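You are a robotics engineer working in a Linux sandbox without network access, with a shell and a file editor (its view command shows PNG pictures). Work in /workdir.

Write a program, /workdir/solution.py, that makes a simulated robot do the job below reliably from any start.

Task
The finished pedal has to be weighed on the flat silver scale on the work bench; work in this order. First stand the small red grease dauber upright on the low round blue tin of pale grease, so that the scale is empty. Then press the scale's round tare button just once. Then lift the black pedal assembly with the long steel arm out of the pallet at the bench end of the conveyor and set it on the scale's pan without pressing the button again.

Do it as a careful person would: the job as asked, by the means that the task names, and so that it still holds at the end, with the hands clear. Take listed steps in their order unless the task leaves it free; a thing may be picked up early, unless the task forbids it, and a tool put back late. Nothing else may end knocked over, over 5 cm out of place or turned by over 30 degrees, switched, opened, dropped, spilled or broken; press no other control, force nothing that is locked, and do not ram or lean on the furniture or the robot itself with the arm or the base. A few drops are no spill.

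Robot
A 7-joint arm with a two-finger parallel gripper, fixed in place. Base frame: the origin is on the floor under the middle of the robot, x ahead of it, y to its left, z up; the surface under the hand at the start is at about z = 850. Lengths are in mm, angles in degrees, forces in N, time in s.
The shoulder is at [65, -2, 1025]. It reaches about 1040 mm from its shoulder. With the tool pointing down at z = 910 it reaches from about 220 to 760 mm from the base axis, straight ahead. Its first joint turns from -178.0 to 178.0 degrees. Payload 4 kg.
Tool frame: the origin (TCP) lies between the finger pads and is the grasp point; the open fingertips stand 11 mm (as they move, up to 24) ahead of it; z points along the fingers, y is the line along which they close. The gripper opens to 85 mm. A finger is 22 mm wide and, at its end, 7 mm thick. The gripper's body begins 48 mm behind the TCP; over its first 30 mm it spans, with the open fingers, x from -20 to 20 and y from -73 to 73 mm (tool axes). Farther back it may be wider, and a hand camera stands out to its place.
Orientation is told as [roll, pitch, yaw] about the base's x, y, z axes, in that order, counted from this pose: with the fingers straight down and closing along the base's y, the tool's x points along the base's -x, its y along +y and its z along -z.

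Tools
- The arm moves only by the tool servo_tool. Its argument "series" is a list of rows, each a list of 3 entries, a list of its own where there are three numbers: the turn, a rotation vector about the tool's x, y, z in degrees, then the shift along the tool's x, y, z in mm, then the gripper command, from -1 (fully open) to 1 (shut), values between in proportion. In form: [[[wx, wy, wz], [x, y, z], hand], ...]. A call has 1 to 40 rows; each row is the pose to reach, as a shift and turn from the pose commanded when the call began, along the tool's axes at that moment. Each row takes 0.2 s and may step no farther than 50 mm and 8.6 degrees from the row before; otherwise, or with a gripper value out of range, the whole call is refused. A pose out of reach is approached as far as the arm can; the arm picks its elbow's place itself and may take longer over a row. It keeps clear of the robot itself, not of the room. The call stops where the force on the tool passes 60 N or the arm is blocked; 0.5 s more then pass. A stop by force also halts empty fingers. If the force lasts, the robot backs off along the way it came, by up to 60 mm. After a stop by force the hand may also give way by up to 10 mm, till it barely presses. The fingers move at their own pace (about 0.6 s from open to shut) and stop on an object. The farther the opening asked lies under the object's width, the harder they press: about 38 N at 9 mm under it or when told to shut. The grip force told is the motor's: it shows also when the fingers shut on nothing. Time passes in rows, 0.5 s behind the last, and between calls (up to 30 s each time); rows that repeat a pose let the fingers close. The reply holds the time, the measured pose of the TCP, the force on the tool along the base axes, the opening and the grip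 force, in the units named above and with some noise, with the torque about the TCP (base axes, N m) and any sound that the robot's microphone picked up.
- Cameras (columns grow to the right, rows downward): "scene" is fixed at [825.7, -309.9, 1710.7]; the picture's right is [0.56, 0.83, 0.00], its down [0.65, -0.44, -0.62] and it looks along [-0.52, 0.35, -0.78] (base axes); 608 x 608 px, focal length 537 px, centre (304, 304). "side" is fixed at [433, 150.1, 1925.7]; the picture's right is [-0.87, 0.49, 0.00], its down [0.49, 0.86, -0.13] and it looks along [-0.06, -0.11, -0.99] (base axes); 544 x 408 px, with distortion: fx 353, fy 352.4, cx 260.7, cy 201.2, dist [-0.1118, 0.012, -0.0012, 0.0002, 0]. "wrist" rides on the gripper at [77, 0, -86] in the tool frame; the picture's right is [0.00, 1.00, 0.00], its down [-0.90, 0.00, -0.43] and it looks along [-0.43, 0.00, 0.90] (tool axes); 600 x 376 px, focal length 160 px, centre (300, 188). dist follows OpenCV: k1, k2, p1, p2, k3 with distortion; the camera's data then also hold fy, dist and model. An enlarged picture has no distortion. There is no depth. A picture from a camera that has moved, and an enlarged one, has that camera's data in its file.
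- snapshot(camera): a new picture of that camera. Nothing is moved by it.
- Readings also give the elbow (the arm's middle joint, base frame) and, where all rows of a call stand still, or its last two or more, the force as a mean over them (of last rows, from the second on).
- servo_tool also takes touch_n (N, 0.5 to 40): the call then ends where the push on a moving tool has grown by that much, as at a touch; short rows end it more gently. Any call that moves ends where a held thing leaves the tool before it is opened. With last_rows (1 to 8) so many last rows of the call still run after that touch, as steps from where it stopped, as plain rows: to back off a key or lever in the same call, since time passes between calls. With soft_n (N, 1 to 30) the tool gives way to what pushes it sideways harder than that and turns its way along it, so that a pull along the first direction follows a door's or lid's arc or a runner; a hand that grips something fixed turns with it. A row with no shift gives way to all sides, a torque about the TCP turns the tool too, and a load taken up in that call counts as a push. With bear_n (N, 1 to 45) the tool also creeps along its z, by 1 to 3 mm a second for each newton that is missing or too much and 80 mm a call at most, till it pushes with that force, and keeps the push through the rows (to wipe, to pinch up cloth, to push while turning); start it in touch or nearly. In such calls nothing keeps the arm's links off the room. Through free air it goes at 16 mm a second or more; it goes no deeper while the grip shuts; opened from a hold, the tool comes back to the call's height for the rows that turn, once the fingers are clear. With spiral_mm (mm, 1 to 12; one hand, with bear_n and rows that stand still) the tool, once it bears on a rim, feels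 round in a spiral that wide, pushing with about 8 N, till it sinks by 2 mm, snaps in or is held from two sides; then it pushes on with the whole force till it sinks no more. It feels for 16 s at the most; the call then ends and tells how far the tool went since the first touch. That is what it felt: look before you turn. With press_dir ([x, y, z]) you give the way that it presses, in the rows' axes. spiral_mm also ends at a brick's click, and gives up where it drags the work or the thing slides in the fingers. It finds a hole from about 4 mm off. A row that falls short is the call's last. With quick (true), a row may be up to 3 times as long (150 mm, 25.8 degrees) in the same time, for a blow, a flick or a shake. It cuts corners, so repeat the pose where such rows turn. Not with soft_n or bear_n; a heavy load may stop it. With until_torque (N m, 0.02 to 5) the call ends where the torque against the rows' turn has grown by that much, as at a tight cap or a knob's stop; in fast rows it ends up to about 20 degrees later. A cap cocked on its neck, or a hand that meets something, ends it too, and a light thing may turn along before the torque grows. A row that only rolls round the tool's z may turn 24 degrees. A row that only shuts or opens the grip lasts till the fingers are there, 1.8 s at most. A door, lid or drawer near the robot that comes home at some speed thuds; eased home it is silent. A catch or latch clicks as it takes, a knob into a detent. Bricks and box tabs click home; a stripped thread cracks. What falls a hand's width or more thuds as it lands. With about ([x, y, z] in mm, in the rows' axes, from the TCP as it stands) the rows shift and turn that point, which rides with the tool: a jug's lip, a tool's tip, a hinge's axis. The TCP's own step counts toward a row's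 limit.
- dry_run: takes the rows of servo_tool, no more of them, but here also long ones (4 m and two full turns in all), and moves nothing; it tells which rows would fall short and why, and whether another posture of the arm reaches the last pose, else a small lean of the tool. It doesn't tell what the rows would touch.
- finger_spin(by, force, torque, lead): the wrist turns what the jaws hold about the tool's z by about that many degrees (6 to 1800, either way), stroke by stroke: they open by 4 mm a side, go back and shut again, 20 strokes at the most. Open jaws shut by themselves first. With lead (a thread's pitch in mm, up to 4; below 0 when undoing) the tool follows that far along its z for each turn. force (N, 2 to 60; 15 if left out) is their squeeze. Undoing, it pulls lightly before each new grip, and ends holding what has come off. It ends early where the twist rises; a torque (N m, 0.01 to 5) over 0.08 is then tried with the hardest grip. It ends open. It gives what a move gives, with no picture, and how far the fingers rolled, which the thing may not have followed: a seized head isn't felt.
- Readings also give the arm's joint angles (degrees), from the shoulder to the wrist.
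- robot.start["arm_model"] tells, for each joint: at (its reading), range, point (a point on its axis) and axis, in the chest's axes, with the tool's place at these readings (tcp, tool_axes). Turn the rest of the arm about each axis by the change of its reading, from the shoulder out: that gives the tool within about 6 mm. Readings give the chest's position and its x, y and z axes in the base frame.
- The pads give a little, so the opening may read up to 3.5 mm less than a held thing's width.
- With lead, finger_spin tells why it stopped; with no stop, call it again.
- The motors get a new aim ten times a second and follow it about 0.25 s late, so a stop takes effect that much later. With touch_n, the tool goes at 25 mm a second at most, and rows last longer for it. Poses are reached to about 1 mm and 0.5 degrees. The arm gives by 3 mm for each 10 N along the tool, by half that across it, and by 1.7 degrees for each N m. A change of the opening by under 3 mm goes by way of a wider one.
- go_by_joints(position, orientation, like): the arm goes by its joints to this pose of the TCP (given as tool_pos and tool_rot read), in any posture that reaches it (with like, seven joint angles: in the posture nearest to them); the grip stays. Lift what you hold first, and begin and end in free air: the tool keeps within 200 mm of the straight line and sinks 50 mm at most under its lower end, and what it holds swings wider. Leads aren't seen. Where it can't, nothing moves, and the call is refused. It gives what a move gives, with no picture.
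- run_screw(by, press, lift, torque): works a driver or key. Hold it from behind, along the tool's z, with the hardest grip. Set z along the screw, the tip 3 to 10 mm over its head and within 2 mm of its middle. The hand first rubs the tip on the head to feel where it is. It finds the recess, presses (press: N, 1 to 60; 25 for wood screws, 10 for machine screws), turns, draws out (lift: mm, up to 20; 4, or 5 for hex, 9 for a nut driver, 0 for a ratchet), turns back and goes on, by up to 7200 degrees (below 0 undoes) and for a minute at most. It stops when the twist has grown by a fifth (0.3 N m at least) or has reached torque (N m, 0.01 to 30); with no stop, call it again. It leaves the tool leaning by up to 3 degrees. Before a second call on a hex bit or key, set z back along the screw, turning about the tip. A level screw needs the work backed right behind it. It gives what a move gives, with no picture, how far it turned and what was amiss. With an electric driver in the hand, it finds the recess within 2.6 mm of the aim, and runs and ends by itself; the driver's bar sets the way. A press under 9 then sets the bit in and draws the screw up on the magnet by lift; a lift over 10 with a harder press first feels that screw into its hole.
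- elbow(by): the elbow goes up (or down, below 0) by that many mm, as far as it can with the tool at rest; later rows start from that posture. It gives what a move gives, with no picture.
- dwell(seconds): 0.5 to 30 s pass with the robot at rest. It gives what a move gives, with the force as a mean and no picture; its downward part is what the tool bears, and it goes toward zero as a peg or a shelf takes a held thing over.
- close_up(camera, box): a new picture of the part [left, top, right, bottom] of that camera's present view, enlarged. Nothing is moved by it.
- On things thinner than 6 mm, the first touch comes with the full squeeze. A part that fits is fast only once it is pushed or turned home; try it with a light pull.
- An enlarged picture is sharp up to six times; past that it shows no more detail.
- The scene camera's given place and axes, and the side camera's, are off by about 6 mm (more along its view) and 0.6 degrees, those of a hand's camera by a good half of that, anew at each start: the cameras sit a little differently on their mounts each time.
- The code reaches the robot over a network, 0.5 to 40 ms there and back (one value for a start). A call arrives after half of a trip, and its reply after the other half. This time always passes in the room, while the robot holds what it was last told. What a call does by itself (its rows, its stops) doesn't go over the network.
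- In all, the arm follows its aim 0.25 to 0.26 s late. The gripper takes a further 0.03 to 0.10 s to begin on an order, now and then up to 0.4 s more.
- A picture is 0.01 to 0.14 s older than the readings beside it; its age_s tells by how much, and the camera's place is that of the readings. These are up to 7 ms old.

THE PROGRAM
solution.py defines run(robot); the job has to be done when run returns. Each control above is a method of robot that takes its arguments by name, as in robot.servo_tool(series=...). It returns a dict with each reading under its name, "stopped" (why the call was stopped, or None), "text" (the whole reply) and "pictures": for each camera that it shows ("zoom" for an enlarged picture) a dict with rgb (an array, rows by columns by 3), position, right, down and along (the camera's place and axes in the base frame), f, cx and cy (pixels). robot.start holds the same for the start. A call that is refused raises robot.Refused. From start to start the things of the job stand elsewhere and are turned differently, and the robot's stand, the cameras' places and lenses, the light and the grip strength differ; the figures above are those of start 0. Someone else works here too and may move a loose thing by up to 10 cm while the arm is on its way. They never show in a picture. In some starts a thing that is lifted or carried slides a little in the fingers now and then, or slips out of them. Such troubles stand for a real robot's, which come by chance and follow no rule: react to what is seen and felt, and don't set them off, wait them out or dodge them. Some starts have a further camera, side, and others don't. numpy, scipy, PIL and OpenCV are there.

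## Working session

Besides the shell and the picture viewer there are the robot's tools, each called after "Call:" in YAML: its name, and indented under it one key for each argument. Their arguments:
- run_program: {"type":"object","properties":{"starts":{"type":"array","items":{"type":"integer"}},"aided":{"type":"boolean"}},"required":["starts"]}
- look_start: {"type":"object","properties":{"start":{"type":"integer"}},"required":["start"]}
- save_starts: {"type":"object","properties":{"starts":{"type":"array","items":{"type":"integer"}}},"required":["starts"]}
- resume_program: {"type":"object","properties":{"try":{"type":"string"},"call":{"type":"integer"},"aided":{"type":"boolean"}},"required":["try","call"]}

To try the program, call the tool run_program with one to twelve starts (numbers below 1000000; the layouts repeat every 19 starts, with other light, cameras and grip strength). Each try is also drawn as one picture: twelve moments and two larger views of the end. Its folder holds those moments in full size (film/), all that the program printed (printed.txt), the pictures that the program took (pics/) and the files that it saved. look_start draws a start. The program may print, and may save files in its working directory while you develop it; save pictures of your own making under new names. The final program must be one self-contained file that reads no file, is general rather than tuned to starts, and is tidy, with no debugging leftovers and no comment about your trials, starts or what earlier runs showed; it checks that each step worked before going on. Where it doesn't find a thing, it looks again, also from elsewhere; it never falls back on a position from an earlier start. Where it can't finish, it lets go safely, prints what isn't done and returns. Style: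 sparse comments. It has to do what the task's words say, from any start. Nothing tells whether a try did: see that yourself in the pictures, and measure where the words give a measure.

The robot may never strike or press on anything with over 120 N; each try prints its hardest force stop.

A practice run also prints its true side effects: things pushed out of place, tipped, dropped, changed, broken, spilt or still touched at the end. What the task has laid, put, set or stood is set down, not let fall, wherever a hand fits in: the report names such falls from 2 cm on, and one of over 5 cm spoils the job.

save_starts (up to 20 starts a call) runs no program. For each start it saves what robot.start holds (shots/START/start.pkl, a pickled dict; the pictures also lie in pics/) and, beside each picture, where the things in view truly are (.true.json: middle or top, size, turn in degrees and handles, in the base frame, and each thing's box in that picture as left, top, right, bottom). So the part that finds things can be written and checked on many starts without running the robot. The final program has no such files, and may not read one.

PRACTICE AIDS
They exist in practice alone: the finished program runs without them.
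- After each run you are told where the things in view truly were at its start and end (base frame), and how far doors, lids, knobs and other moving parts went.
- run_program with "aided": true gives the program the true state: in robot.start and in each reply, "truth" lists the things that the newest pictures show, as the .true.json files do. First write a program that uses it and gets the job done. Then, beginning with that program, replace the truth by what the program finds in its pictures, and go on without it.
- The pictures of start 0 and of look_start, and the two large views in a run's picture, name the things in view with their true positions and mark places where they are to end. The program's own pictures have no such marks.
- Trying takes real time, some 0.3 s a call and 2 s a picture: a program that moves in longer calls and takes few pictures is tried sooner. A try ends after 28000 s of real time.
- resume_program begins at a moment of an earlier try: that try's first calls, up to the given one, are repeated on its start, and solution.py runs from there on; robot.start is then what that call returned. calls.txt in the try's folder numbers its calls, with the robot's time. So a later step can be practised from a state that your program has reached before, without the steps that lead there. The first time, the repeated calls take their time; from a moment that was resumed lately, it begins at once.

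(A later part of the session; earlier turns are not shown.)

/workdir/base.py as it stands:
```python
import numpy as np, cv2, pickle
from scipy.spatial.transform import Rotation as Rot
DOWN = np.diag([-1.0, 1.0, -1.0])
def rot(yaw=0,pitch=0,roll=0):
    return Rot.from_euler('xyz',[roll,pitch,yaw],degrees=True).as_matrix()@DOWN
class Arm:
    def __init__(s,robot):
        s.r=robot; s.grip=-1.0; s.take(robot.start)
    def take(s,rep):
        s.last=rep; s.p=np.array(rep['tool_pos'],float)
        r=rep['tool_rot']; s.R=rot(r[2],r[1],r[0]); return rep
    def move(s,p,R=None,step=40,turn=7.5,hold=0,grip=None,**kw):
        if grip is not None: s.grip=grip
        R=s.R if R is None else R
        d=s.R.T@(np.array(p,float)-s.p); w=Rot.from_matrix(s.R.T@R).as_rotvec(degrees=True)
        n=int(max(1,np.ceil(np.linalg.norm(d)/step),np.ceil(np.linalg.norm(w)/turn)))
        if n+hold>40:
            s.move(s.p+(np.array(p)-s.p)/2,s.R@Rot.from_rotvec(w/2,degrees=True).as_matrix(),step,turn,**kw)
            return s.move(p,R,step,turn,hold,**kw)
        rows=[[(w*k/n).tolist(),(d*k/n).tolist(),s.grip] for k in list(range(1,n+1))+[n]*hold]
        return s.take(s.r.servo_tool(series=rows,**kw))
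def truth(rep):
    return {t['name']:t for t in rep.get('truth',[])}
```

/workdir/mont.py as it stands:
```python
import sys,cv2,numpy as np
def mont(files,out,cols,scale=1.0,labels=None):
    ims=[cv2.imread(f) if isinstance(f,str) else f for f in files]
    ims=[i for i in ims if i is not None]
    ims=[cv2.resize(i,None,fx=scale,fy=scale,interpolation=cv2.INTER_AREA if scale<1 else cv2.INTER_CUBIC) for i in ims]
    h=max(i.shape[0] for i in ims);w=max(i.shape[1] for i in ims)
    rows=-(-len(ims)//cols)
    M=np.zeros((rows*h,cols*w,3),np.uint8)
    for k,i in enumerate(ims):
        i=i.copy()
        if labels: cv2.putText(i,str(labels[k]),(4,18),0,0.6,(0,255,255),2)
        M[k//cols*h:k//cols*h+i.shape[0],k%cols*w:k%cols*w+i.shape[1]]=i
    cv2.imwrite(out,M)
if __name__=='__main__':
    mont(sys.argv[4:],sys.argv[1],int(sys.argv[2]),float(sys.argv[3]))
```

View /workdir/v/a.png

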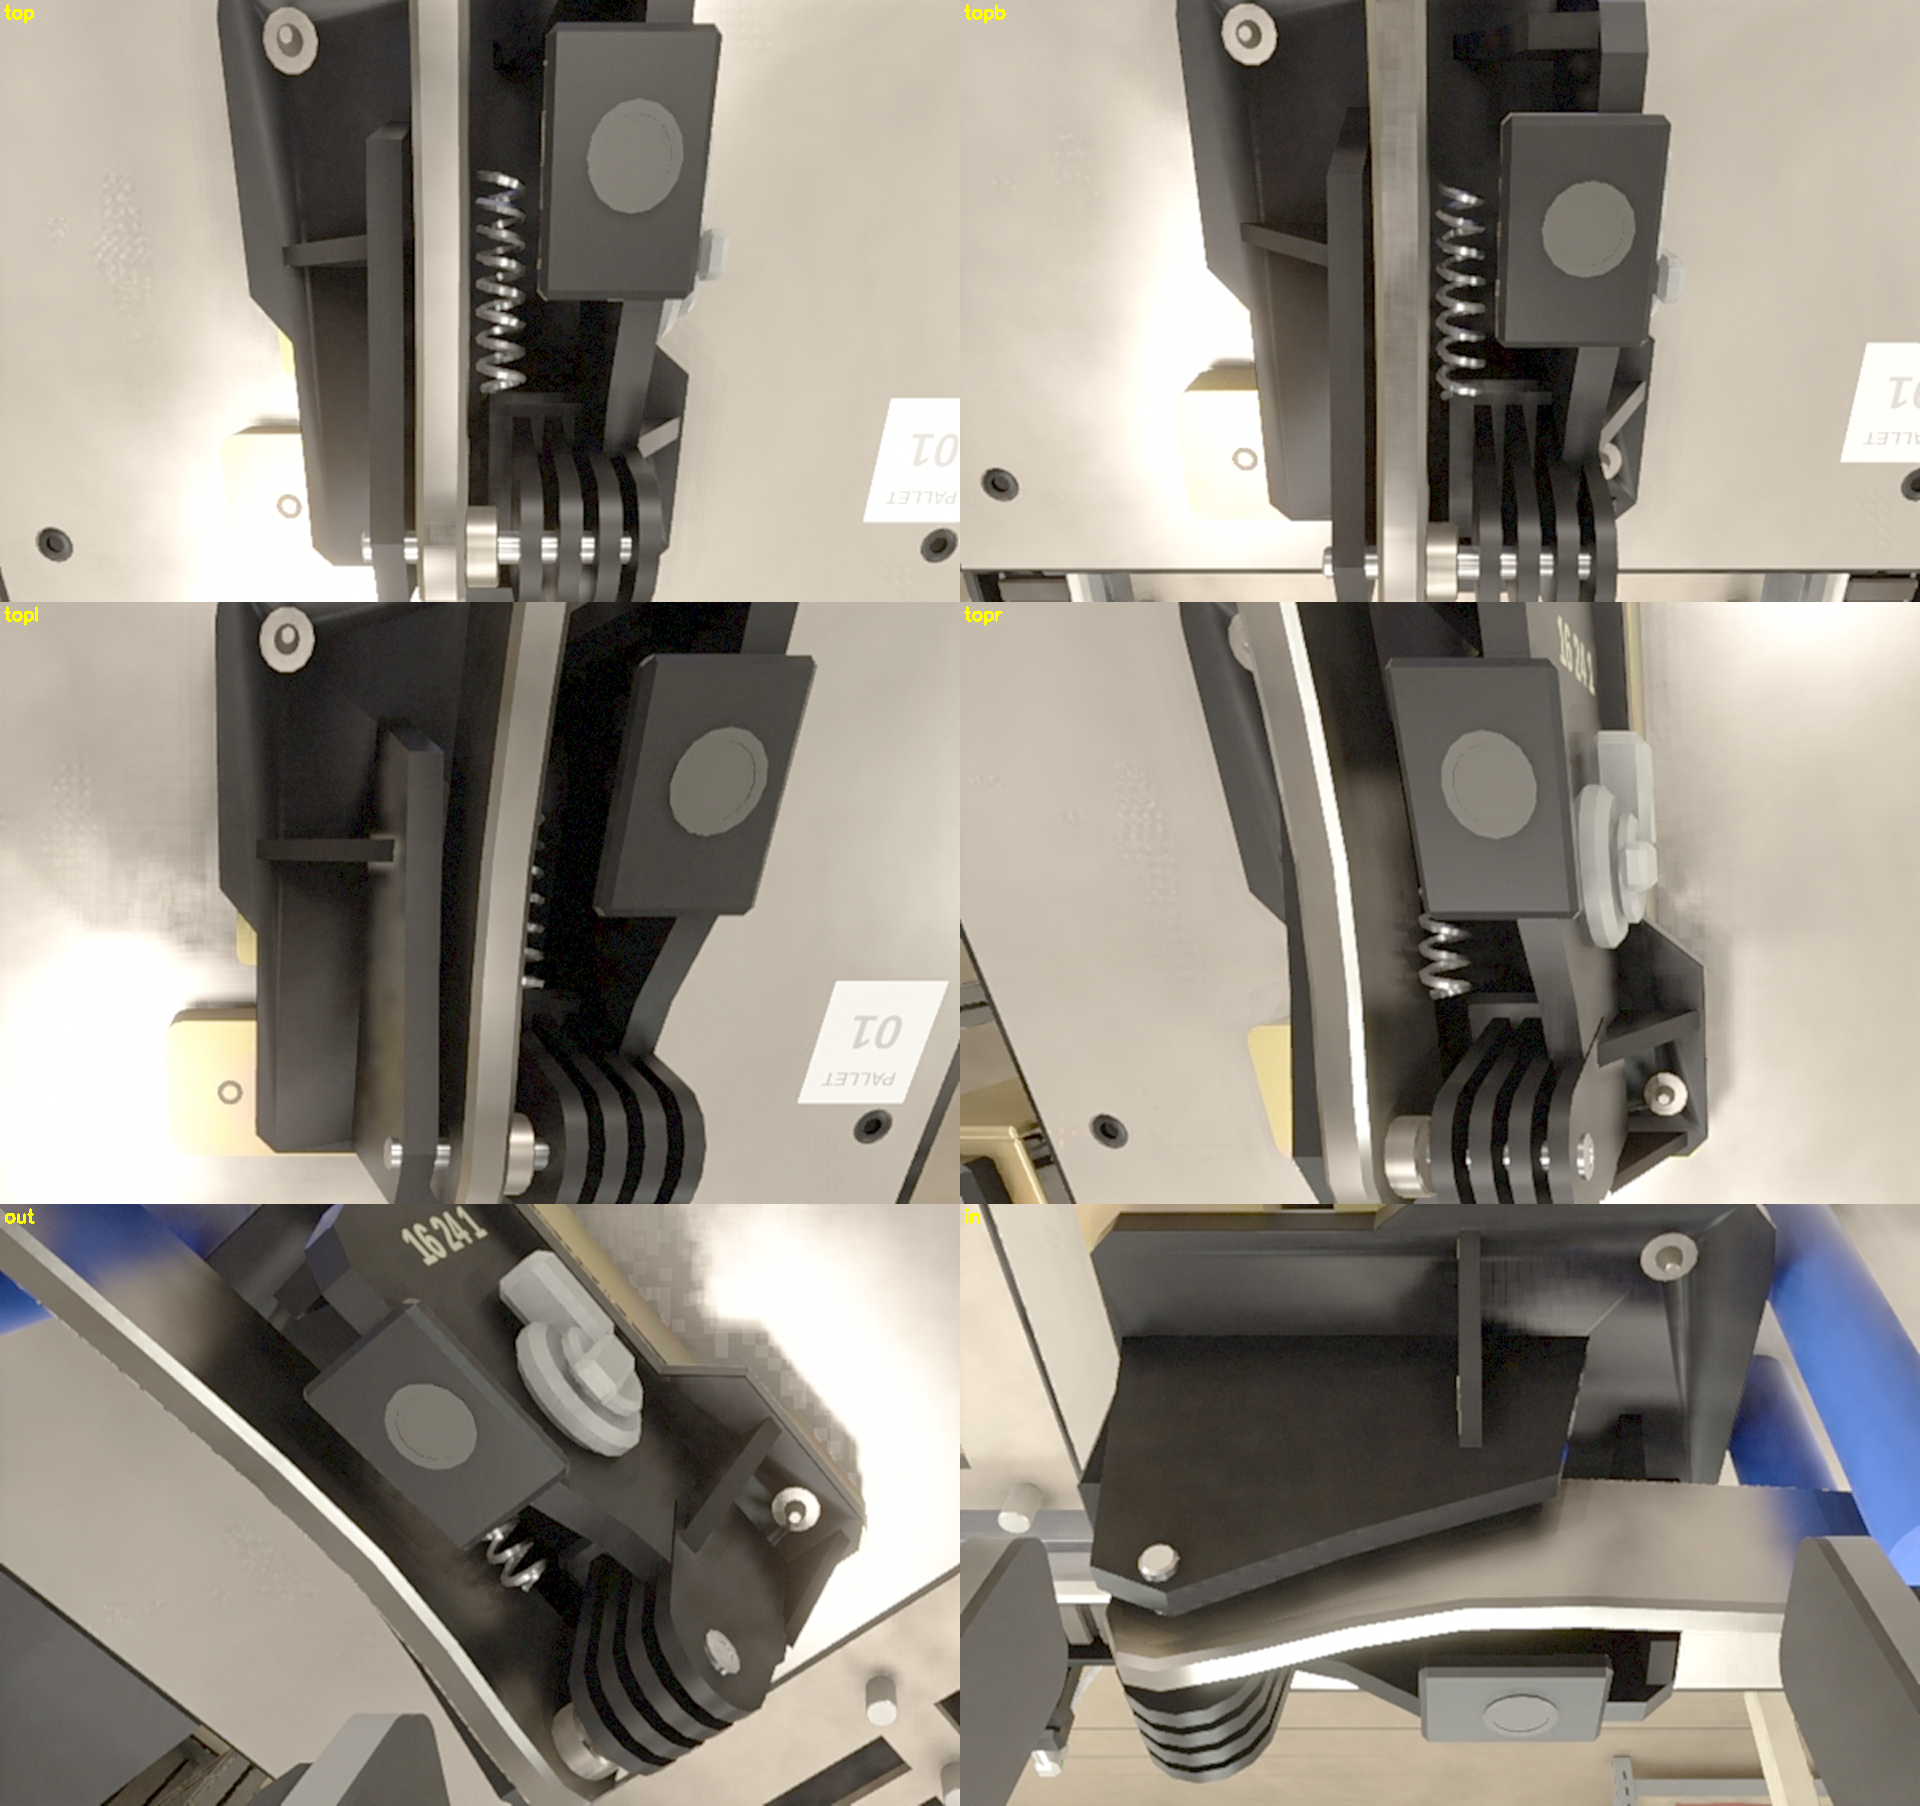

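View /workdir/v/b.png

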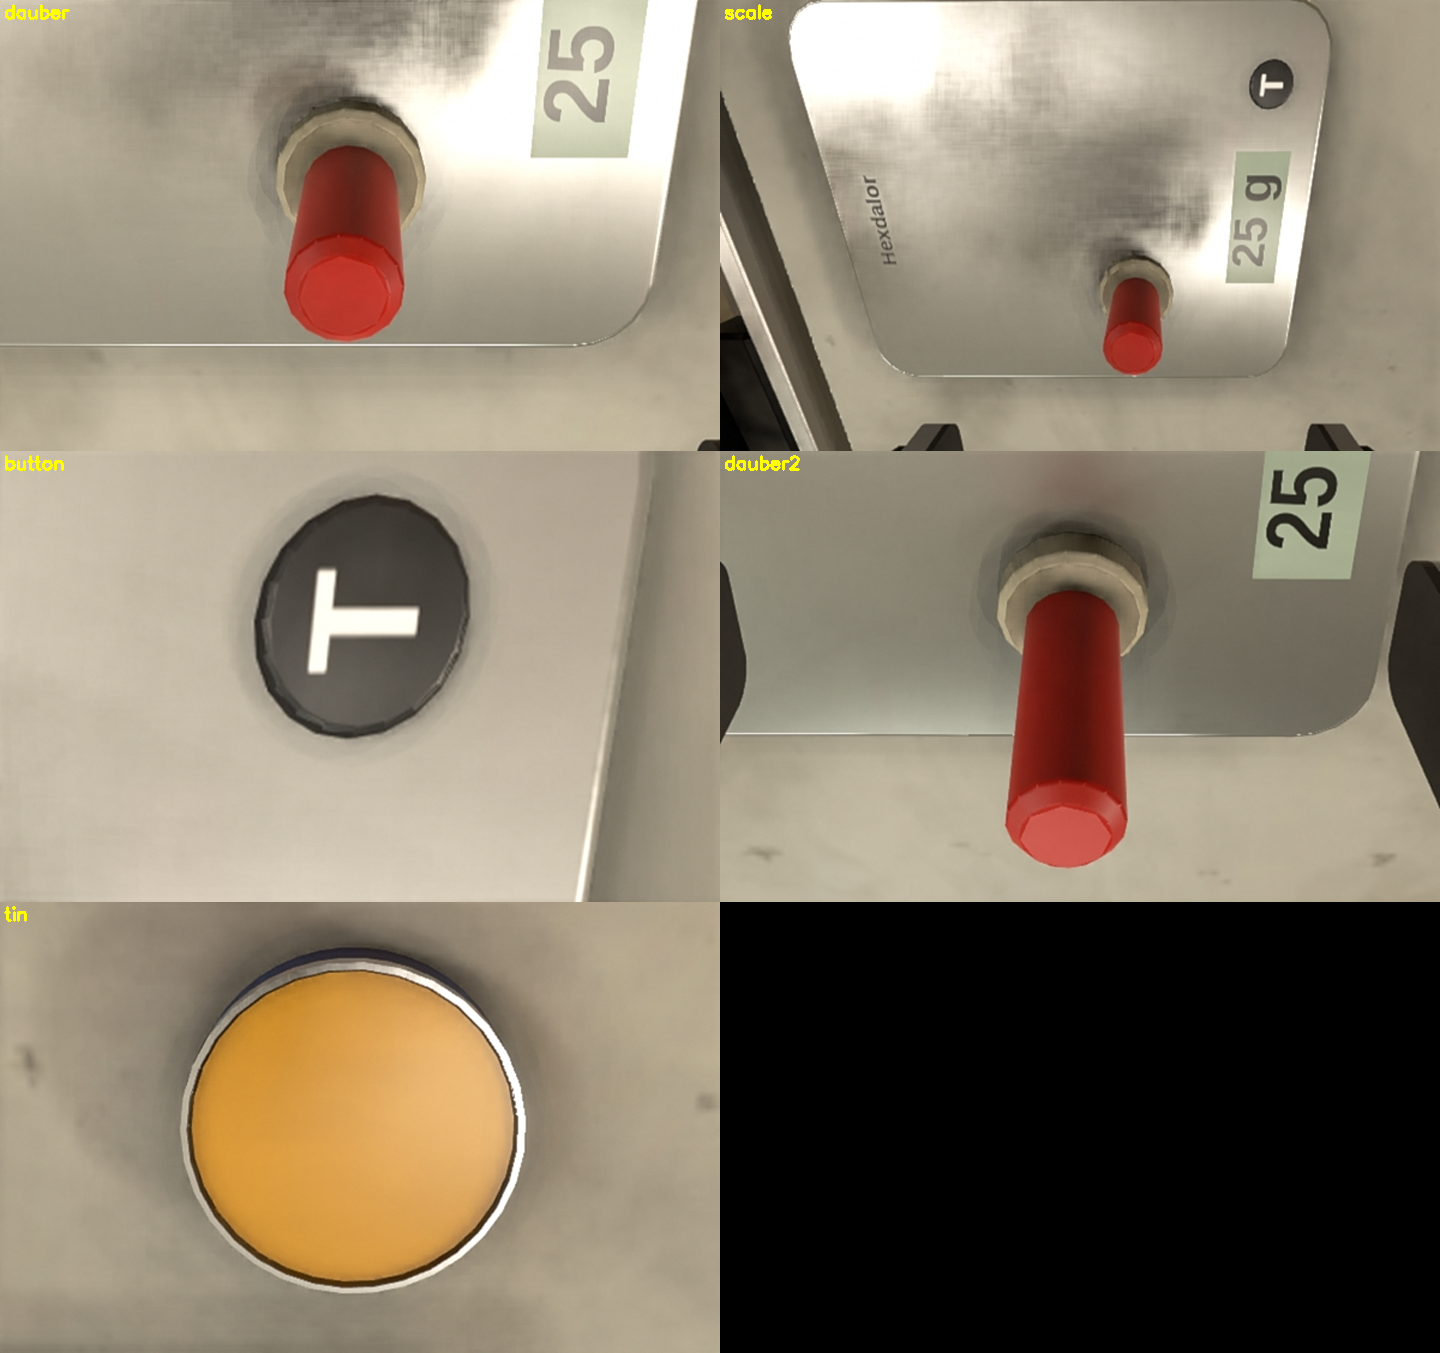

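```bash
cd /workdir; cat > tri.py <<'E'
import pickle,numpy as np
S=pickle.load(open('runs/004_start4/shots.pkl','rb'))
org={'top':(0,0),'topb':(960,0),'topl':(0,602),'topr':(960,602),'out':(0,1204),'in':(960,1204)}
P=np.array([525,-98,0])
def ray(n,u,v):
    p=S[n];u=(u-org[n][0])/1.6;v=(v-org[n][1])/1.6
    d=p['along']+p['right']*(u-p['cx'])/p['f']+p['down']*(v-p['cy'])/p['f']
    return p['position'],d/np.linalg.norm(d)
def tri(name,**o):
    A=np.zeros((3,3));b=np.zeros(3);L=[]
    for n,uv in o.items():
        c,d=ray(n.strip('_'),*uv);M=np.eye(3)-np.outer(d,d);A+=M;b+=M@c;L.append((c,M))
    X=np.linalg.solve(A,b);print(name,np.round(X-P,1),np.round([np.linalg.norm(M@(X-c)) for c,M in L],1))
def onz(name,n,u,v,z):
    c,d=ray(n,u,v);print(name,np.round(c+d*(z-c[2])/d[2]-P,1))
def onx(name,n,u,v,x):
    c,d=ray(n,u,v);print(name,np.round(c+d*(x+P[0]-c[0])/d[0]-P,1))
tri('cap',top=(635,156),topb=(1588,229),topl=(718,781),topr=(1489,784),out=(431,1426),in_=(1520,1713))
tri('washer',top=(290,41),topb=(1249,34),topl=(287,639),in_=(1669,1256))
tri('washer2',topr=(1665,1093),out=(795,1508))
tri('pinL',top=(365,545),topb=(1326,562),topl=(392,1153),in_=(1158,1561))
tri('pinR',topr=(1586,1158),out=(722,1651))
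tri('sensTL',top=(553,27),topb=(1508,117),topl=(645,657),topr=(1390,662))
tri('sensTR',top=(718,27),topb=(1668,117),topl=(813,658),topr=(1552,662))
tri('sensBL',top=(543,294),topb=(1503,342),topl=(600,910),topr=(1428,914))
tri('sensBR',top=(690,294),topb=(1648,342),topl=(752,910),topr=(1575,914))
tri('wallL top front',top=(370,150),topb=(1328,172),topl=(408,752),in_=(1560,1478))
tri('rib top',top=(366,250),topl=(392,850),in_=(1470,1446))
tri('rib foot',top=(284,256),topl=(257,850),in_=(1468,1232))
tri('base L kink',top=(251,295),topb=(1208,265),topl=(219,887))
tri('base rear L',top=(313,548),topb=(1270,503),topl=(257,1135))
tri('base R',topr=(1703,967),out=(748,1371))
tri('base R2',topr=(1707,1138),out=(864,1525))
tri('knob',topr=(1643,868),out=(612,1366),top=(716,255))
onz('wallL','top',368,300,985);onz('wallL','top',406,300,985)
onz('arm','top',415,300,990);onz('arm','top',467,300,990)
for u,v in [(1160,1612),(1300,1555),(1555,1495),(1590,1338),(1122,1338)]: onx('wallL','in',u,v,-22)
for u,v in [(1160,1668),(1350,1620),(1500,1605),(1780,1612),(1600,1482),(1780,1492)]: onx('arm','in',u,v,-12)
E
python3 tri.py
```

```text
cap [  33.9   27.8 1003.7] [1.6 0.6 1.5 2.1 1.4 6. ]
washer [-59.3  71.6 910.2] [2.  1.2 1.8 4.7]
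washer2 [ 57.6 -73.6 901.8] [0. 0.]
pinL [ -32.2  -63.9 1000.5] [2.5 0.8 2.4 4.7]
pinR [ 43.6 -65.4 992.6] [0.3 0.3]
sensTL [  14.5   52.1 1002.8] [0.2 0.5 0.5 0.3]
sensTR [  49.3   51.9 1004. ] [0.1 0.5 0.3 0.2]
sensBL [  14.3    1.7 1004.2] [0.1 0.9 0.6 0.5]
sensBR [  49.7    1.9 1005.3] [0.4 0.8 0.2 0.2]
wallL top front [-29.2  35.6 970.4] [0.2 2.2 1.9 4.2]
rib top [-31.7  11.7 962.1] [2.1 3.1 4.3]
rib foot [-68.1  11.9 910.6] [2.8 1.9 4.6]
base L kink [-80.9   2.4 912.1] [0.3 0.2 0.3]
base rear L [-67.3 -88.3 914.9] [0.2 0.2 0.2]
base R [ 73.6 -26.  892.3] [0.1 0.1]
base R2 [ 74.3 -92.1 904.9] [0.5 0.5]
knob [ 63.9  11.3 968.6] [2.1 1.5 1. ]
wallL [-3.01e+01  5.00e-01  9.85e+02]
wallL [-2.01e+01  5.00e-01  9.85e+02]
arm [-1.74e+01  5.00e-01  9.90e+02]
arm [-4.0e+00  5.0e-01  9.9e+02]
wallL [ -22.   -68.6 1008.3]
wallL [-22.  -36.6 990.9]
wallL [-22.   30.6 970.4]
wallL [-22.   48.2 901.3]
wallL [ -22.  -105.4  901. ]
arm [ -12.   -68.4 1017.3]
arm [ -12.   -23.5 1003.6]
arm [-12.   14.7 999.1]
arm [ -12.    85.8 1001.3]
arm [-12.   45.6 956.2]
arm [-12.   96.9 960.2]
```

```bash
cd /workdir; cat base.py > solution.py; cat >> solution.py <<'E'
def show(n,r): print(n,'|',' | '.join(l for l in r['text'].split('\n') if not l.startswith(('chest','elbow','joints allow'))), r['stopped'])
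def run(robot):
    a=Arm(robot); T=truth(robot.start)
    P=np.array(T['pedal assembly']['centre'])
    D=np.array(T['grease dauber']['centre']);G=np.array(T['grease tin']['centre']);S=np.array(T['parts scale pan']['top']);B=np.array(T['parts scale tare button']['centre'])
    a.move([D[0],D[1],1150],rot(0))
    a.move(D+[0,0,90],grip=-0.4); show('above',a.move(D+[0,0,90]))
    show('down',a.move(D+[0,0,22],step=15,hold=2))
    show('shut',a.move(a.p,grip=1,hold=4))
    robot.snapshot(camera='wrist')
    show('lift',a.move(a.p+[0,0,30],step=10,hold=2))
    show('go',a.move([G[0],G[1],a.p[2]],step=25,hold=2))
    robot.snapshot(camera='wrist')
    show('touch',a.move(a.p-[0,0,35],step=2,touch_n=3))
    show('open',a.move(a.p,grip=-0.4,hold=3))
    show('up',a.move(a.p+[0,0,80],step=20))
    robot.snapshot(camera='wrist')
    a.move([B[0],B[1],a.p[2]],grip=1)
    robot.close_up(camera='wrist',box=[150,60,450,248])
    show('b',a.move(B+[0,0,36],hold=2))
    show('touch',a.move(a.p-[0,0,20],step=1,touch_n=8))
    robot.close_up(camera='wrist',box=[150,60,450,248])
    show('up',a.move(a.p+[0,0,120],step=20))
    robot.close_up(camera='wrist',box=[150,60,450,248])
    a.move([a.p[0],a.p[1],1120])
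    g=P+[-10,68,30]
    show('over',a.move([g[0],g[1],1120],rot(-90),grip=0.0))
    show('over',a.move([g[0],g[1],1050],rot(-90),hold=2))
    robot.snapshot(camera='wrist')
    show('down',a.move(g,step=8,touch_n=10))
    show('bias',robot.dwell(seconds=1))
    show('shut',a.move(a.p,grip=1,hold=4))
    robot.snapshot(camera='wrist')
    for k in (5,5,10,20,30):
        show('lift',a.move(a.p+[0,0,k],step=3,hold=4))
    r=robot.snapshot(camera='wrist'); print(truth(r).get('pedal assembly'))
    robot.snapshot(camera='scene')
    show('w',robot.dwell(seconds=2))
E
```

```text
(no output)
```

Call:
run_program:
  starts: [4]
  aided: true

```text
start 4: the program ran to its end; ended at 56 s after 36 calls; force stops 0; side effects: none; picture: runs/005_start4/film.png
truly, at the start (base frame, mm): grease dauber middle [401.0, 510.0, 903.0], turned -19.0 degrees; grease tin middle [199.0, 532.0, 862.0], turned 86.0 degrees; parts scale tare button middle [313.0, 566.0, 869.0], slid to -0.0 (shut 0.0, open 2.0); pedal assembly middle [525.0, -98.0, 955.0], turned 180.0 degrees; parts scale pan top [368.0, 462.0, 868.0], turned 180.0 degrees; pedal arm middle [472.0, 34.0, 992.0], turned to -0.0 degrees (shut 0.0, open 13.0); black block middle [457.0, 97.0, 918.0], turned 180.0 degrees; fixture pallet middle [535.0, 0.0, 921.0], turned 180.0 degrees
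truly, at the end (base frame, mm): grease dauber middle [199.0, 533.0, 909.0], turned -18.0 degrees; grease tin middle [199.0, 532.0, 862.0], turned 86.0 degrees; parts scale tare button middle [313.0, 566.0, 869.0], slid to -0.0 (shut 0.0, open 2.0); pedal assembly middle [523.0, -98.0, 955.0], turned 180.0 degrees; parts scale pan top [368.0, 462.0, 868.0], turned 180.0 degrees; pedal arm middle [471.0, 34.0, 992.0], turned to -0.0 degrees (shut 0.0, open 13.0); fixture pallet middle [533.0, 0.0, 921.0], turned 180.0 degrees; black block middle [455.0, 97.0, 918.0], turned 180.0 degrees
truly, parts that move: parts scale tare button slides from 0 (shut) to 2 (open) mm: -0 at the start, -0 to 1.6 on the way, -0 at the end; pedal arm turns from 0 (shut) to 13 (open) degrees: -0 at the start, -0 to -0 on the way, -0 at the end
rot: [0.4, -0.2, -89.9] | force: [0.2, 0.2, 1.1] | mean force: [-0.29, 0.39, 1.06] | wrist_torque: [0.03, 0.0, 0.03] | grip_width: 42.4 | finger_force: 0.1 | joint angles: [10.8, 22.4, 21.4, 88.0, -8.4, 70.7, 101.9] None
shut | t: 43.2 | tool_pos: [517.7, -30.7, 1001.0] | tool_rot: [0.4, -0.4, -89.9] | force: [5.8, -0.1, 0.1] | mean force: [4.2, 0.2, -0.01] | wrist_torque: [-0.06, -0.02, 0.02] | grip_width: 12.1 | finger_force: 36.2 | joint angles: [10.9, 22.7, 21.5, 87.6, -8.2, 70.9, 101.7] None
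lift | t: 45.0 | tool_pos: [517.3, -30.7, 1001.3] | tool_rot: [0.5, -0.4, -90.0] | force: [4.9, 0.2, -9.2] | mean force: [5.58, 0.11, -8.63] | wrist_torque: [-0.02, -0.26, -0.02] | grip_width: 12.1 | finger_force: 35.7 | joint angles: [10.9, 22.6, 21.4, 87.7, -8.2, 70.7, 101.6] None
lift | t: 46.8 | tool_pos: [516.2, -30.8, 1002.4] | tool_rot: [0.5, -0.4, -90.0] | force: [4.2, -1.7, -13.3] | mean force: [4.0, -1.28, -13.87] | wrist_torque: [0.02, -0.44, -0.01] | grip_width: 12.1 | finger_force: 35.3 | joint angles: [11.0, 22.3, 21.4, 87.8, -8.1, 70.8, 101.6] None
lift | t: 48.9 | tool_pos: [516.1, -31.0, 1002.7] | tool_rot: [0.3, -0.3, -90.0] | force: [9.4, -1.5, -30.5] | mean force: [8.91, -1.45, -30.44] | wrist_torque: [0.1, -0.56, -0.05] | grip_width: 12.1 | finger_force: 35.9 | joint angles: [10.8, 22.4, 21.3, 87.7, -8.1, 71.2, 101.6] None
lift | t: 51.6 | tool_pos: [514.0, -30.9, 1019.0] | tool_rot: [-0.7, -0.4, -90.0] | force: [5.5, -1.4, -34.3] | mean force: [5.96, -1.06, -35.78] | wrist_torque: [0.06, -0.2, -0.05] | grip_width: 12.1 | finger_force: 36.2 | joint angles: [10.7, 22.1, 21.2, 84.8, -7.6, 75.1, 101.1] None
lift | t: 52.9 | tool_pos: [514.9, -30.6, 1053.8] | tool_rot: [1.3, -0.5, -90.0] | force: [0.5, -0.2, -0.3] | wrist_torque: [-0.01, 0.04, 0.03] | grip_width: 0.0 | finger_force: 19.8 | joint angles: [11.0, 19.7, 21.3, 81.9, -6.9, 78.4, 100.4] | stopped in row 4: the held thing left the tool; the commanded pose is now the measured one stopped in row 4: the held thing left the tool; the commanded pose is now the measured one
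{'name': 'pedal assembly', 'centre': [523.0, -98.0, 955.0], 'size': [156.0, 200.0, 116.0], 'yaw': 180.0, 'tilt': 0, 'foot_top_z': [897.0, 1013.0]}
w | t: 55.5 | tool_pos: [515.0, -30.6, 1053.6] | tool_rot: [1.2, -0.5, -90.0] | force: [0.0, 0.4, -1.1] | mean force: [-0.17, -0.03, -0.03] | wrist_torque: [-0.02, 0.02, -0.01] | grip_width: 0.0 | finger_force: 19.8 | joint angles: [11.0, 19.8, 21.3, 81.8, -6.9, 78.4, 100.4] None
```

```bash
cd /workdir; cut -c1-420 runs/005_start4/printed.txt | head -16; cat runs/005_start4/calls.txt | tr '\n' ';'; ls runs/005_start4/pics/*.png; python3 -c "
from mont import mont
import glob
f=sorted(glob.glob('runs/005_start4/pics/*.png'))[3:]
mont(f[:-1],'v/a.png',3,1,[x[-13:-4] for x in f])
"
```

```text
above | t: 5.3 | tool_pos: [401.5, 509.7, 992.2] | tool_rot: [0.2, -0.4, -0.1] | force: [-0.6, 0.5, -1.2] | wrist_torque: [-0.02, 0.0, 0.0] | grip_width: 59.1 | finger_force: 0.1 | joint angles: [55.6, 45.1, -1.2, 48.6, 1.0, 85.9, 123.3] None
down | t: 7.2 | tool_pos: [401.8, 511.0, 925.1] | tool_rot: [0.2, -0.4, -0.1] | force: [-0.3, 0.9, 0.2] | mean force: [0.22, 0.29, -0.29] | wrist_torque: [-0.02, 0.01, -0.02] | grip_width: 59.1 | finger_force: 0.0 | joint angles: [55.3, 47.1, -2.0, 57.1, 1.7, 75.4, 122.8] None
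shut | t: 9.2 | tool_pos: [401.8, 511.0, 925.3] | tool_rot: [0.3, -0.4, -0.1] | force: [-0.4, 0.0, -0.1] | mean force: [-0.26, -0.09, -0.13] | wrist_torque: [0.0, 0.02, 0.03] | grip_width: 21.8 | finger_force: 35.3 | joint angles: [55.3, 47.1, -2.0, 57.1, 1.7, 75.4, 122.8] None
lift | t: 10.9 | tool_pos: [401.2, 510.0, 953.6] | tool_rot: [0.3, -0.4, -0.1] | force: [-0.1, -0.1, -0.2] | mean force: [0.1, 0.09, -0.21] | wrist_torque: [0.01, 0.0, 0.0] | grip_width: 21.8 | finger_force: 35.4 | joint angles: [55.2, 45.9, -2.3, 54.1, 1.9, 79.6, 122.7] None
go | t: 13.7 | tool_pos: [198.8, 530.2, 954.0] | tool_rot: [0.3, -0.4, -0.1] | force: [0.5, -0.1, -0.4] | mean force: [0.33, 0.26, -0.21] | wrist_torque: [-0.02, 0.0, 0.02] | grip_width: 21.8 | finger_force: 35.7 | joint angles: [74.2, 36.3, -2.1, 72.5, 1.6, 70.9, 103.4] None
touch | t: 17.1 | tool_pos: [199.1, 533.1, 931.3] | tool_rot: [0.2, -0.4, -0.1] | force: [0.7, -0.2, 0.2] | wrist_torque: [-0.01, -0.01, 0.0] | grip_width: 21.8 | finger_force: 35.5 | joint angles: [74.1, 37.8, -2.4, 74.0, 1.9, 67.9, 103.2] | stopped in row 14: the force on the tool changed by as much as was asked; the commanded pose now lies on the row's line, as far along as the tool got stopped in row 14: the forc
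open | t: 18.9 | tool_pos: [199.7, 532.2, 931.5] | tool_rot: [0.2, -0.4, -0.1] | force: [0.3, -0.6, 0.3] | mean force: [-0.01, -0.18, 0.12] | wrist_torque: [0.01, 0.01, 0.0] | grip_width: 60.1 | finger_force: 0.1 | joint angles: [74.0, 37.7, -2.4, 74.2, 1.9, 67.8, 103.2] None
up | t: 20.2 | tool_pos: [201.5, 530.8, 1012.2] | tool_rot: [0.3, -0.4, -0.1] | force: [-0.1, 0.9, -1.2] | wrist_torque: [-0.03, 0.02, 0.02] | grip_width: 60.1 | finger_force: 0.0 | joint angles: [73.3, 34.4, -3.5, 65.0, 2.3, 80.3, 103.3] None
b | t: 23.1 | tool_pos: [314.3, 567.8, 906.4] | tool_rot: [0.5, -0.2, -0.1] | force: [-0.1, -0.5, 0.7] | mean force: [0.39, -0.08, -0.91] | wrist_torque: [0.03, 0.03, -0.01] | grip_width: 0.2 | finger_force: 28.9 | joint angles: [64.6, 48.9, -2.6, 56.9, 2.1, 73.6, 113.0] None
touch | t: 27.7 | tool_pos: [311.2, 567.7, 892.5] | tool_rot: [0.5, -0.2, 0.0] | force: [0.3, -0.6, 2.1] | wrist_torque: [-0.01, 0.01, 0.02] | grip_width: 0.2 | finger_force: 25.9 | joint angles: [64.7, 49.3, -2.9, 58.7, 2.3, 71.4, 112.6] | heard: click | stopped in row 20: the force on the tool changed by as much as was asked; the commanded pose now lies on the row's line, as far along as the tool got stopped in row
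up | t: 29.6 | tool_pos: [311.1, 567.9, 1012.0] | tool_rot: [0.5, -0.2, 0.0] | force: [-0.1, 1.0, 0.1] | wrist_torque: [0.0, -0.04, 0.0] | grip_width: 0.2 | finger_force: 29.3 | joint angles: [64.6, 46.3, -4.1, 42.8, 2.9, 90.4, 112.6] None
over | t: 35.2 | tool_pos: [516.0, -32.3, 1117.9] | tool_rot: [-0.1, 0.3, -90.2] | force: [0.4, -0.8, -0.2] | wrist_torque: [0.02, 0.07, 0.01] | grip_width: 42.4 | finger_force: 0.0 | joint angles: [9.2, 20.2, 21.3, 69.4, -7.5, 91.8, 100.5] None
over | t: 36.5 | tool_pos: [513.9, -29.3, 1051.3] | tool_rot: [0.1, 0.0, -90.0] | force: [-0.5, -0.4, 0.1] | mean force: [-0.22, 0.14, -0.82] | wrist_torque: [0.0, -0.01, 0.02] | grip_width: 42.4 | finger_force: 0.0 | joint angles: [11.6, 20.6, 22.7, 81.2, -8.0, 79.6, 101.3] None
down | t: 39.8 | tool_pos: [515.4, -30.5, 1000.9] | tool_rot: [0.5, -0.2, -89.9] | force: [-1.1, 0.4, 0.7] | wrist_torque: [-0.06, 0.02, -0.02] | grip_width: 42.4 | finger_force: 0.3 | joint angles: [10.9, 22.4, 21.4, 88.1, -8.4, 70.6, 101.9] | stopped in row 9: the force on the tool changed by as much as was asked; the commanded pose now lies on the row's line, as far along as the tool got stopped in row 9: the forc
bias | t: 41.3 | tool_pos: [515.3, -30.6, 1001.0] | tool_rot: [0.4, -0.2, -89.9] | force: [0.2, 0.2, 1.1] | mean force: [-0.29, 0.39, 1.06] | wrist_torque: [0.03, 0.0, 0.03] | grip_width: 42.4 | finger_force: 0.1 | joint angles: [10.8, 22.4, 21.4, 88.0, -8.4, 70.7, 101.9] None
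shut | t: 43.2 | tool_pos: [517.7, -30.7, 1001.0] | tool_rot: [0.4, -0.4, -89.9] | force: [5.8, -0.1, 0.1] | mean force: [4.2, 0.2, -0.01] | wrist_torque: [-0.06, -0.02, 0.02] | grip_width: 12.1 | finger_force: 36.2 | joint angles: [10.9, 22.7, 21.5, 87.6, -8.2, 70.9, 101.7] None
1 2.8 s servo_tool;2 4.5 s servo_tool;3 5.3 s servo_tool;4 7.2 s servo_tool;5 9.2 s servo_tool;6 9.2 s snapshot;7 10.9 s servo_tool;8 13.7 s servo_tool;9 13.7 s snapshot;10 17.1 s servo_tool;11 18.9 s servo_tool;12 20.2 s servo_tool;13 20.2 s snapshot;14 21.5 s servo_tool;15 21.5 s close_up;16 23.1 s servo_tool;17 27.7 s servo_tool;18 27.7 s close_up;19 29.6 s servo_tool;20 29.7 s close_up;21 31.1 s servo_tool;22 35.2 s servo_tool;23 36.5 s servo_tool;24 36.6 s snapshot;25 39.8 s servo_tool;26 41.3 s dwell;27 43.2 s servo_tool;28 43.3 s snapshot;29 45.0 s servo_tool;30 46.8 s servo_tool;31 48.9 s servo_tool;32 51.6 s servo_tool;33 52.9 s servo_tool;34 53.0 s snapshot;35 53.0 s snapshot;36 55.5 s dwell;runs/005_start4/pics/000_scene.png
runs/005_start4/pics/000_side.png
runs/005_start4/pics/000_wrist.png
runs/005_start4/pics/007_wrist.png
runs/005_start4/pics/011_wrist.png
runs/005_start4/pics/016_wrist.png
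runs/005_start4/pics/018_zoom.png
runs/005_start4/pics/022_zoom.png
runs/005_start4/pics/025_zoom.png
runs/005_start4/pics/030_wrist.png
runs/005_start4/pics/035_wrist.png
runs/005_start4/pics/043_wrist.png
runs/005_start4/pics/044_scene.png
```

View /workdir/v/a.png

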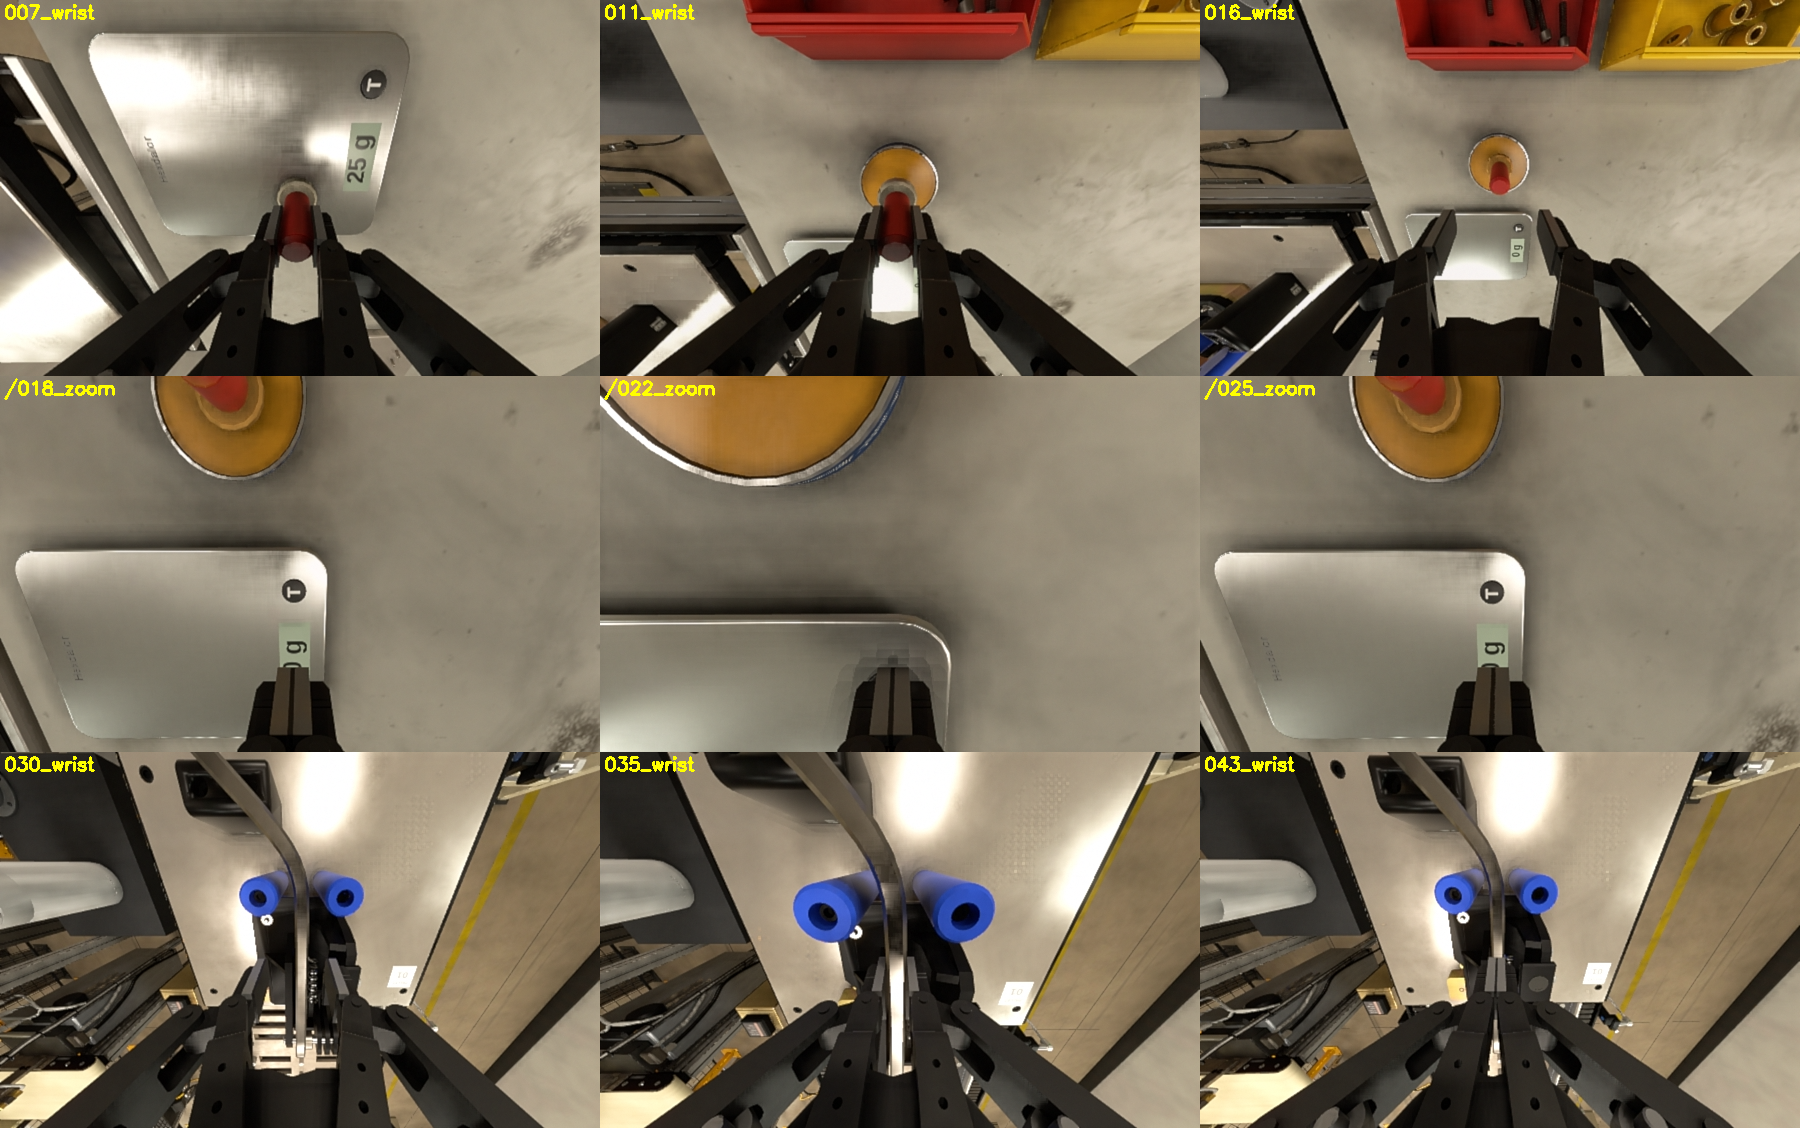

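```bash
cd /workdir; cat > base.py <<'E'
import numpy as np, cv2, pickle, re
from scipy.spatial.transform import Rotation as Rot
np.set_printoptions(precision=2,suppress=True,linewidth=200)
DOWN = np.diag([-1.0, 1.0, -1.0])
def rot(yaw=0,pitch=0,roll=0):
    return Rot.from_euler('xyz',[roll,pitch,yaw],degrees=True).as_matrix()@DOWN
def hand(w): return float(np.clip(1-2*w/85,-1,1))
class Arm:
    def __init__(s,robot,grip=-1.0):
        s.r=robot; s.grip=grip; s.take(robot.start); s.p=s.mp.copy(); s.R=s.mR.copy()
    def take(s,rep):
        s.last=rep; s.mp=np.array(rep['tool_pos'],float)
        r=rep['tool_rot']; s.mR=rot(r[2],r[1],r[0]); return rep
    def move(s,p,R=None,step=40,turn=7.5,hold=0,grip=None,**kw):
        if grip is not None: s.grip=grip
        R=s.R if R is None else R; p=np.array(p,float)
        d=s.R.T@(p-s.p); w=Rot.from_matrix(s.R.T@R).as_rotvec(degrees=True)
        n=int(max(1,np.ceil(np.linalg.norm(d)/step),np.ceil(np.linalg.norm(w)/turn)))
        if n+hold>40:
            r=s.move(s.p+(p-s.p)/2,s.R@Rot.from_rotvec(w/2,degrees=True).as_matrix(),step,turn,**kw)
            if r['stopped']: return r
            return s.move(p,R,step,turn,hold,**kw)
        rows=[[(w*k/n).tolist(),(d*k/n).tolist(),s.grip] for k in list(range(1,n+1))+[n]*hold]
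        r=s.take(s.r.servo_tool(series=rows,**kw))
        if "row's line" in r['text']:
            u=p-s.p; t=(s.mp-s.p)@u/max(u@u,1e-9); s.p=s.p+t*u; s.R=s.R@Rot.from_rotvec(w*t,degrees=True).as_matrix()
        elif r['stopped'] or 'out of reach' in r['text']:
            s.p=s.mp.copy(); s.R=s.mR.copy()
        else: s.p=p; s.R=R
        return r
def truth(rep):
    return {t['name']:t for t in rep.get('truth',[])}
def show(n,r): print(n,'|',' | '.join(l for l in r['text'].split('\n') if not l.startswith(('chest','elbow','joint','force:'))))
E
cat base.py > solution.py; cat >> solution.py <<'E'
def run(robot):
    a=Arm(robot,hand(30)); P=np.array([525,-98,955.])
    g=P+[-9,25,30]
    show('over',a.move([g[0],g[1],1050],rot(-90),hold=2))
    show('down',a.move(g,step=4,touch_n=8))
    show('shut',a.move(a.p,grip=1,hold=4))
    robot.snapshot(camera='wrist')
    for k in (3,3,3,3,3,3,3,5,5,10,10):
        r=a.move(a.p+[0,0,k],step=3,hold=4);show('lift',r)
        t=truth(robot.snapshot(camera='wrist')).get('pedal assembly'); print('   ',a.p,t['centre'],t['tilt'],t['yaw'])
        if r['stopped']: break
    robot.snapshot(camera='scene')
E
```

```text
(no output)
```

Call:
resume_program:
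  try: "005_start4"
  call: 22
  aided: true

```text
start 4: the program ran to its end; ended at 56 s after 21 calls; force stops 0; side effects: none; picture: runs/006_start4/film.png
truly, at the start (base frame, mm): grease dauber middle [401.0, 510.0, 903.0], turned -19.0 degrees; grease tin middle [199.0, 532.0, 862.0], turned 86.0 degrees; parts scale tare button middle [313.0, 566.0, 869.0], slid to -0.0 (shut 0.0, open 2.0); pedal assembly middle [525.0, -98.0, 955.0], turned 180.0 degrees; parts scale pan top [368.0, 462.0, 868.0], turned 180.0 degrees; pedal arm middle [472.0, 34.0, 992.0], turned to -0.0 degrees (shut 0.0, open 13.0); black block middle [457.0, 97.0, 918.0], turned 180.0 degrees; fixture pallet middle [535.0, 0.0, 921.0], turned 180.0 degrees
truly, at the end (base frame, mm): grease dauber middle [199.0, 533.0, 909.0], turned -18.0 degrees; grease tin middle [199.0, 532.0, 862.0], turned 86.0 degrees; parts scale tare button middle [313.0, 566.0, 869.0], slid to -0.0 (shut 0.0, open 2.0); pedal assembly middle [525.0, -98.0, 955.0], turned 180.0 degrees; parts scale pan top [368.0, 462.0, 868.0], turned 180.0 degrees; pedal arm middle [472.0, 34.0, 992.0], turned to -0.0 degrees (shut 0.0, open 13.0); fixture pallet middle [535.0, 0.0, 921.0], turned 180.0 degrees; black block middle [457.0, 97.0, 918.0], turned 180.0 degrees
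truly, parts that move: parts scale tare button slides from 0 (shut) to 2 (open) mm: -0 at the start, -0 to 1.5 on the way, -0 at the end; pedal arm turns from 0 (shut) to 13 (open) degrees: -0 at the start, -0 to -0 on the way, -0 at the end; line direction switch turns from -40 (shut) to 40 (open) degrees: -40 at the start, -40 to -40 on the way, -40 at the end
rque: [0.0, -0.01, -0.01] | grip_width: 30.4 | finger_force: 0.1 | stopped in row 12: the force on the tool changed by as much as was asked; the commanded pose now lies on the row's line, as far along as the tool got
shut | t: 42.7 | tool_pos: [517.9, -73.4, 1016.7] | tool_rot: [0.4, 0.0, -90.0] | mean force: [3.93, 0.22, 0.43] | wrist_torque: [0.01, -0.27, 0.01] | grip_width: 11.7 | finger_force: 35.5
lift | t: 44.3 | tool_pos: [517.9, -73.4, 1016.7] | tool_rot: [0.4, 0.0, -90.0] | mean force: [5.18, -0.02, -5.57] | wrist_torque: [0.09, -0.1, 0.0] | grip_width: 11.7 | finger_force: 36.2
    [ 516.   -73.  1019.4] [525.0, -98.0, 955.0] 0 180.0
lift | t: 45.9 | tool_pos: [516.7, -73.3, 1017.3] | tool_rot: [0.3, -0.1, -90.0] | mean force: [4.68, -0.06, -9.43] | wrist_torque: [-0.04, -0.26, 0.01] | grip_width: 11.7 | finger_force: 36.1
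    [ 516.   -73.  1022.4] [524.0, -98.0, 956.0] 1 180.0
lift | t: 47.7 | tool_pos: [515.9, -72.9, 1018.4] | tool_rot: [0.2, -0.2, -90.0] | mean force: [4.55, -0.57, -13.13] | wrist_torque: [-0.12, -0.25, -0.04] | grip_width: 11.7 | finger_force: 35.6
    [ 516.   -73.  1025.4] [524.0, -98.0, 957.0] 1 180.0
lift | t: 49.2 | tool_pos: [515.9, -72.8, 1018.6] | tool_rot: [-0.1, -0.3, -90.0] | mean force: [3.77, -0.38, -16.35] | wrist_torque: [-0.15, -0.23, 0.0] | grip_width: 11.7 | finger_force: 35.7
    [ 516.   -73.  1028.4] [524.0, -98.0, 957.0] 1 180.0
lift | t: 50.8 | tool_pos: [515.8, -72.7, 1018.8] | tool_rot: [-0.3, -0.3, -90.0] | mean force: [4.09, -0.58, -21.33] | wrist_torque: [-0.16, -0.2, 0.01] | grip_width: 11.7 | finger_force: 36.1
    [ 516.   -73.  1031.4] [524.0, -98.0, 957.0] 1 180.0
lift | t: 52.4 | tool_pos: [515.9, -72.7, 1018.8] | tool_rot: [-0.5, -0.3, -90.0] | mean force: [5.63, -1.11, -26.68] | wrist_torque: [-0.16, -0.18, -0.02] | grip_width: 11.7 | finger_force: 36.1
    [ 516.   -73.  1034.4] [524.0, -98.0, 957.0] 1 180.0
lift | t: 54.0 | tool_pos: [515.8, -72.6, 1018.9] | tool_rot: [-0.7, -0.2, -90.0] | mean force: [6.94, -1.32, -31.74] | wrist_torque: [-0.15, -0.22, 0.0] | grip_width: 11.7 | finger_force: 35.2
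    [ 516.   -73.  1037.4] [524.0, -98.0, 957.0] 2 180.0
lift | t: 55.5 | tool_pos: [515.3, -74.2, 1046.6] | tool_rot: [0.2, 0.0, -90.0] | mean force: [1.7, -0.11, -10.73] | wrist_torque: [-0.01, 0.05, 0.01] | grip_width: 0.1 | finger_force: 28.3 | stopped in row 5: the held thing left the tool; the commanded pose is now the measured one
    [ 515.3  -74.2 1046.6] [525.0, -98.0, 955.0] 0 180.0
```

```bash
cd /workdir; cat base.py > solution.py; cat >> solution.py <<'E'
def run(robot):
    a=Arm(robot,hand(22)); P=np.array([525,-98,955.])
    for w,x,ys in [(22,-8,(-20,10,30,45,55,65,80)),(0,-30,(-40,0,30,50,70)),(0,32,(-65,-20,25,65,85)),(0,-8,(-40,0,30,60))]:
      for y in ys:
        a.move([P[0]+x,P[1]+y,1042],rot(-90),grip=hand(w),hold=2)
        r=a.move([P[0]+x,P[1]+y,965],step=4,touch_n=4)
        print(w,x,y,a.mp-[525,-98,0],r['force'],r['wrist_torque'],r['grip_width'],bool(r['stopped']))
        a.move([a.p[0],a.p[1],1042])
E
```

```text
(no output)
```

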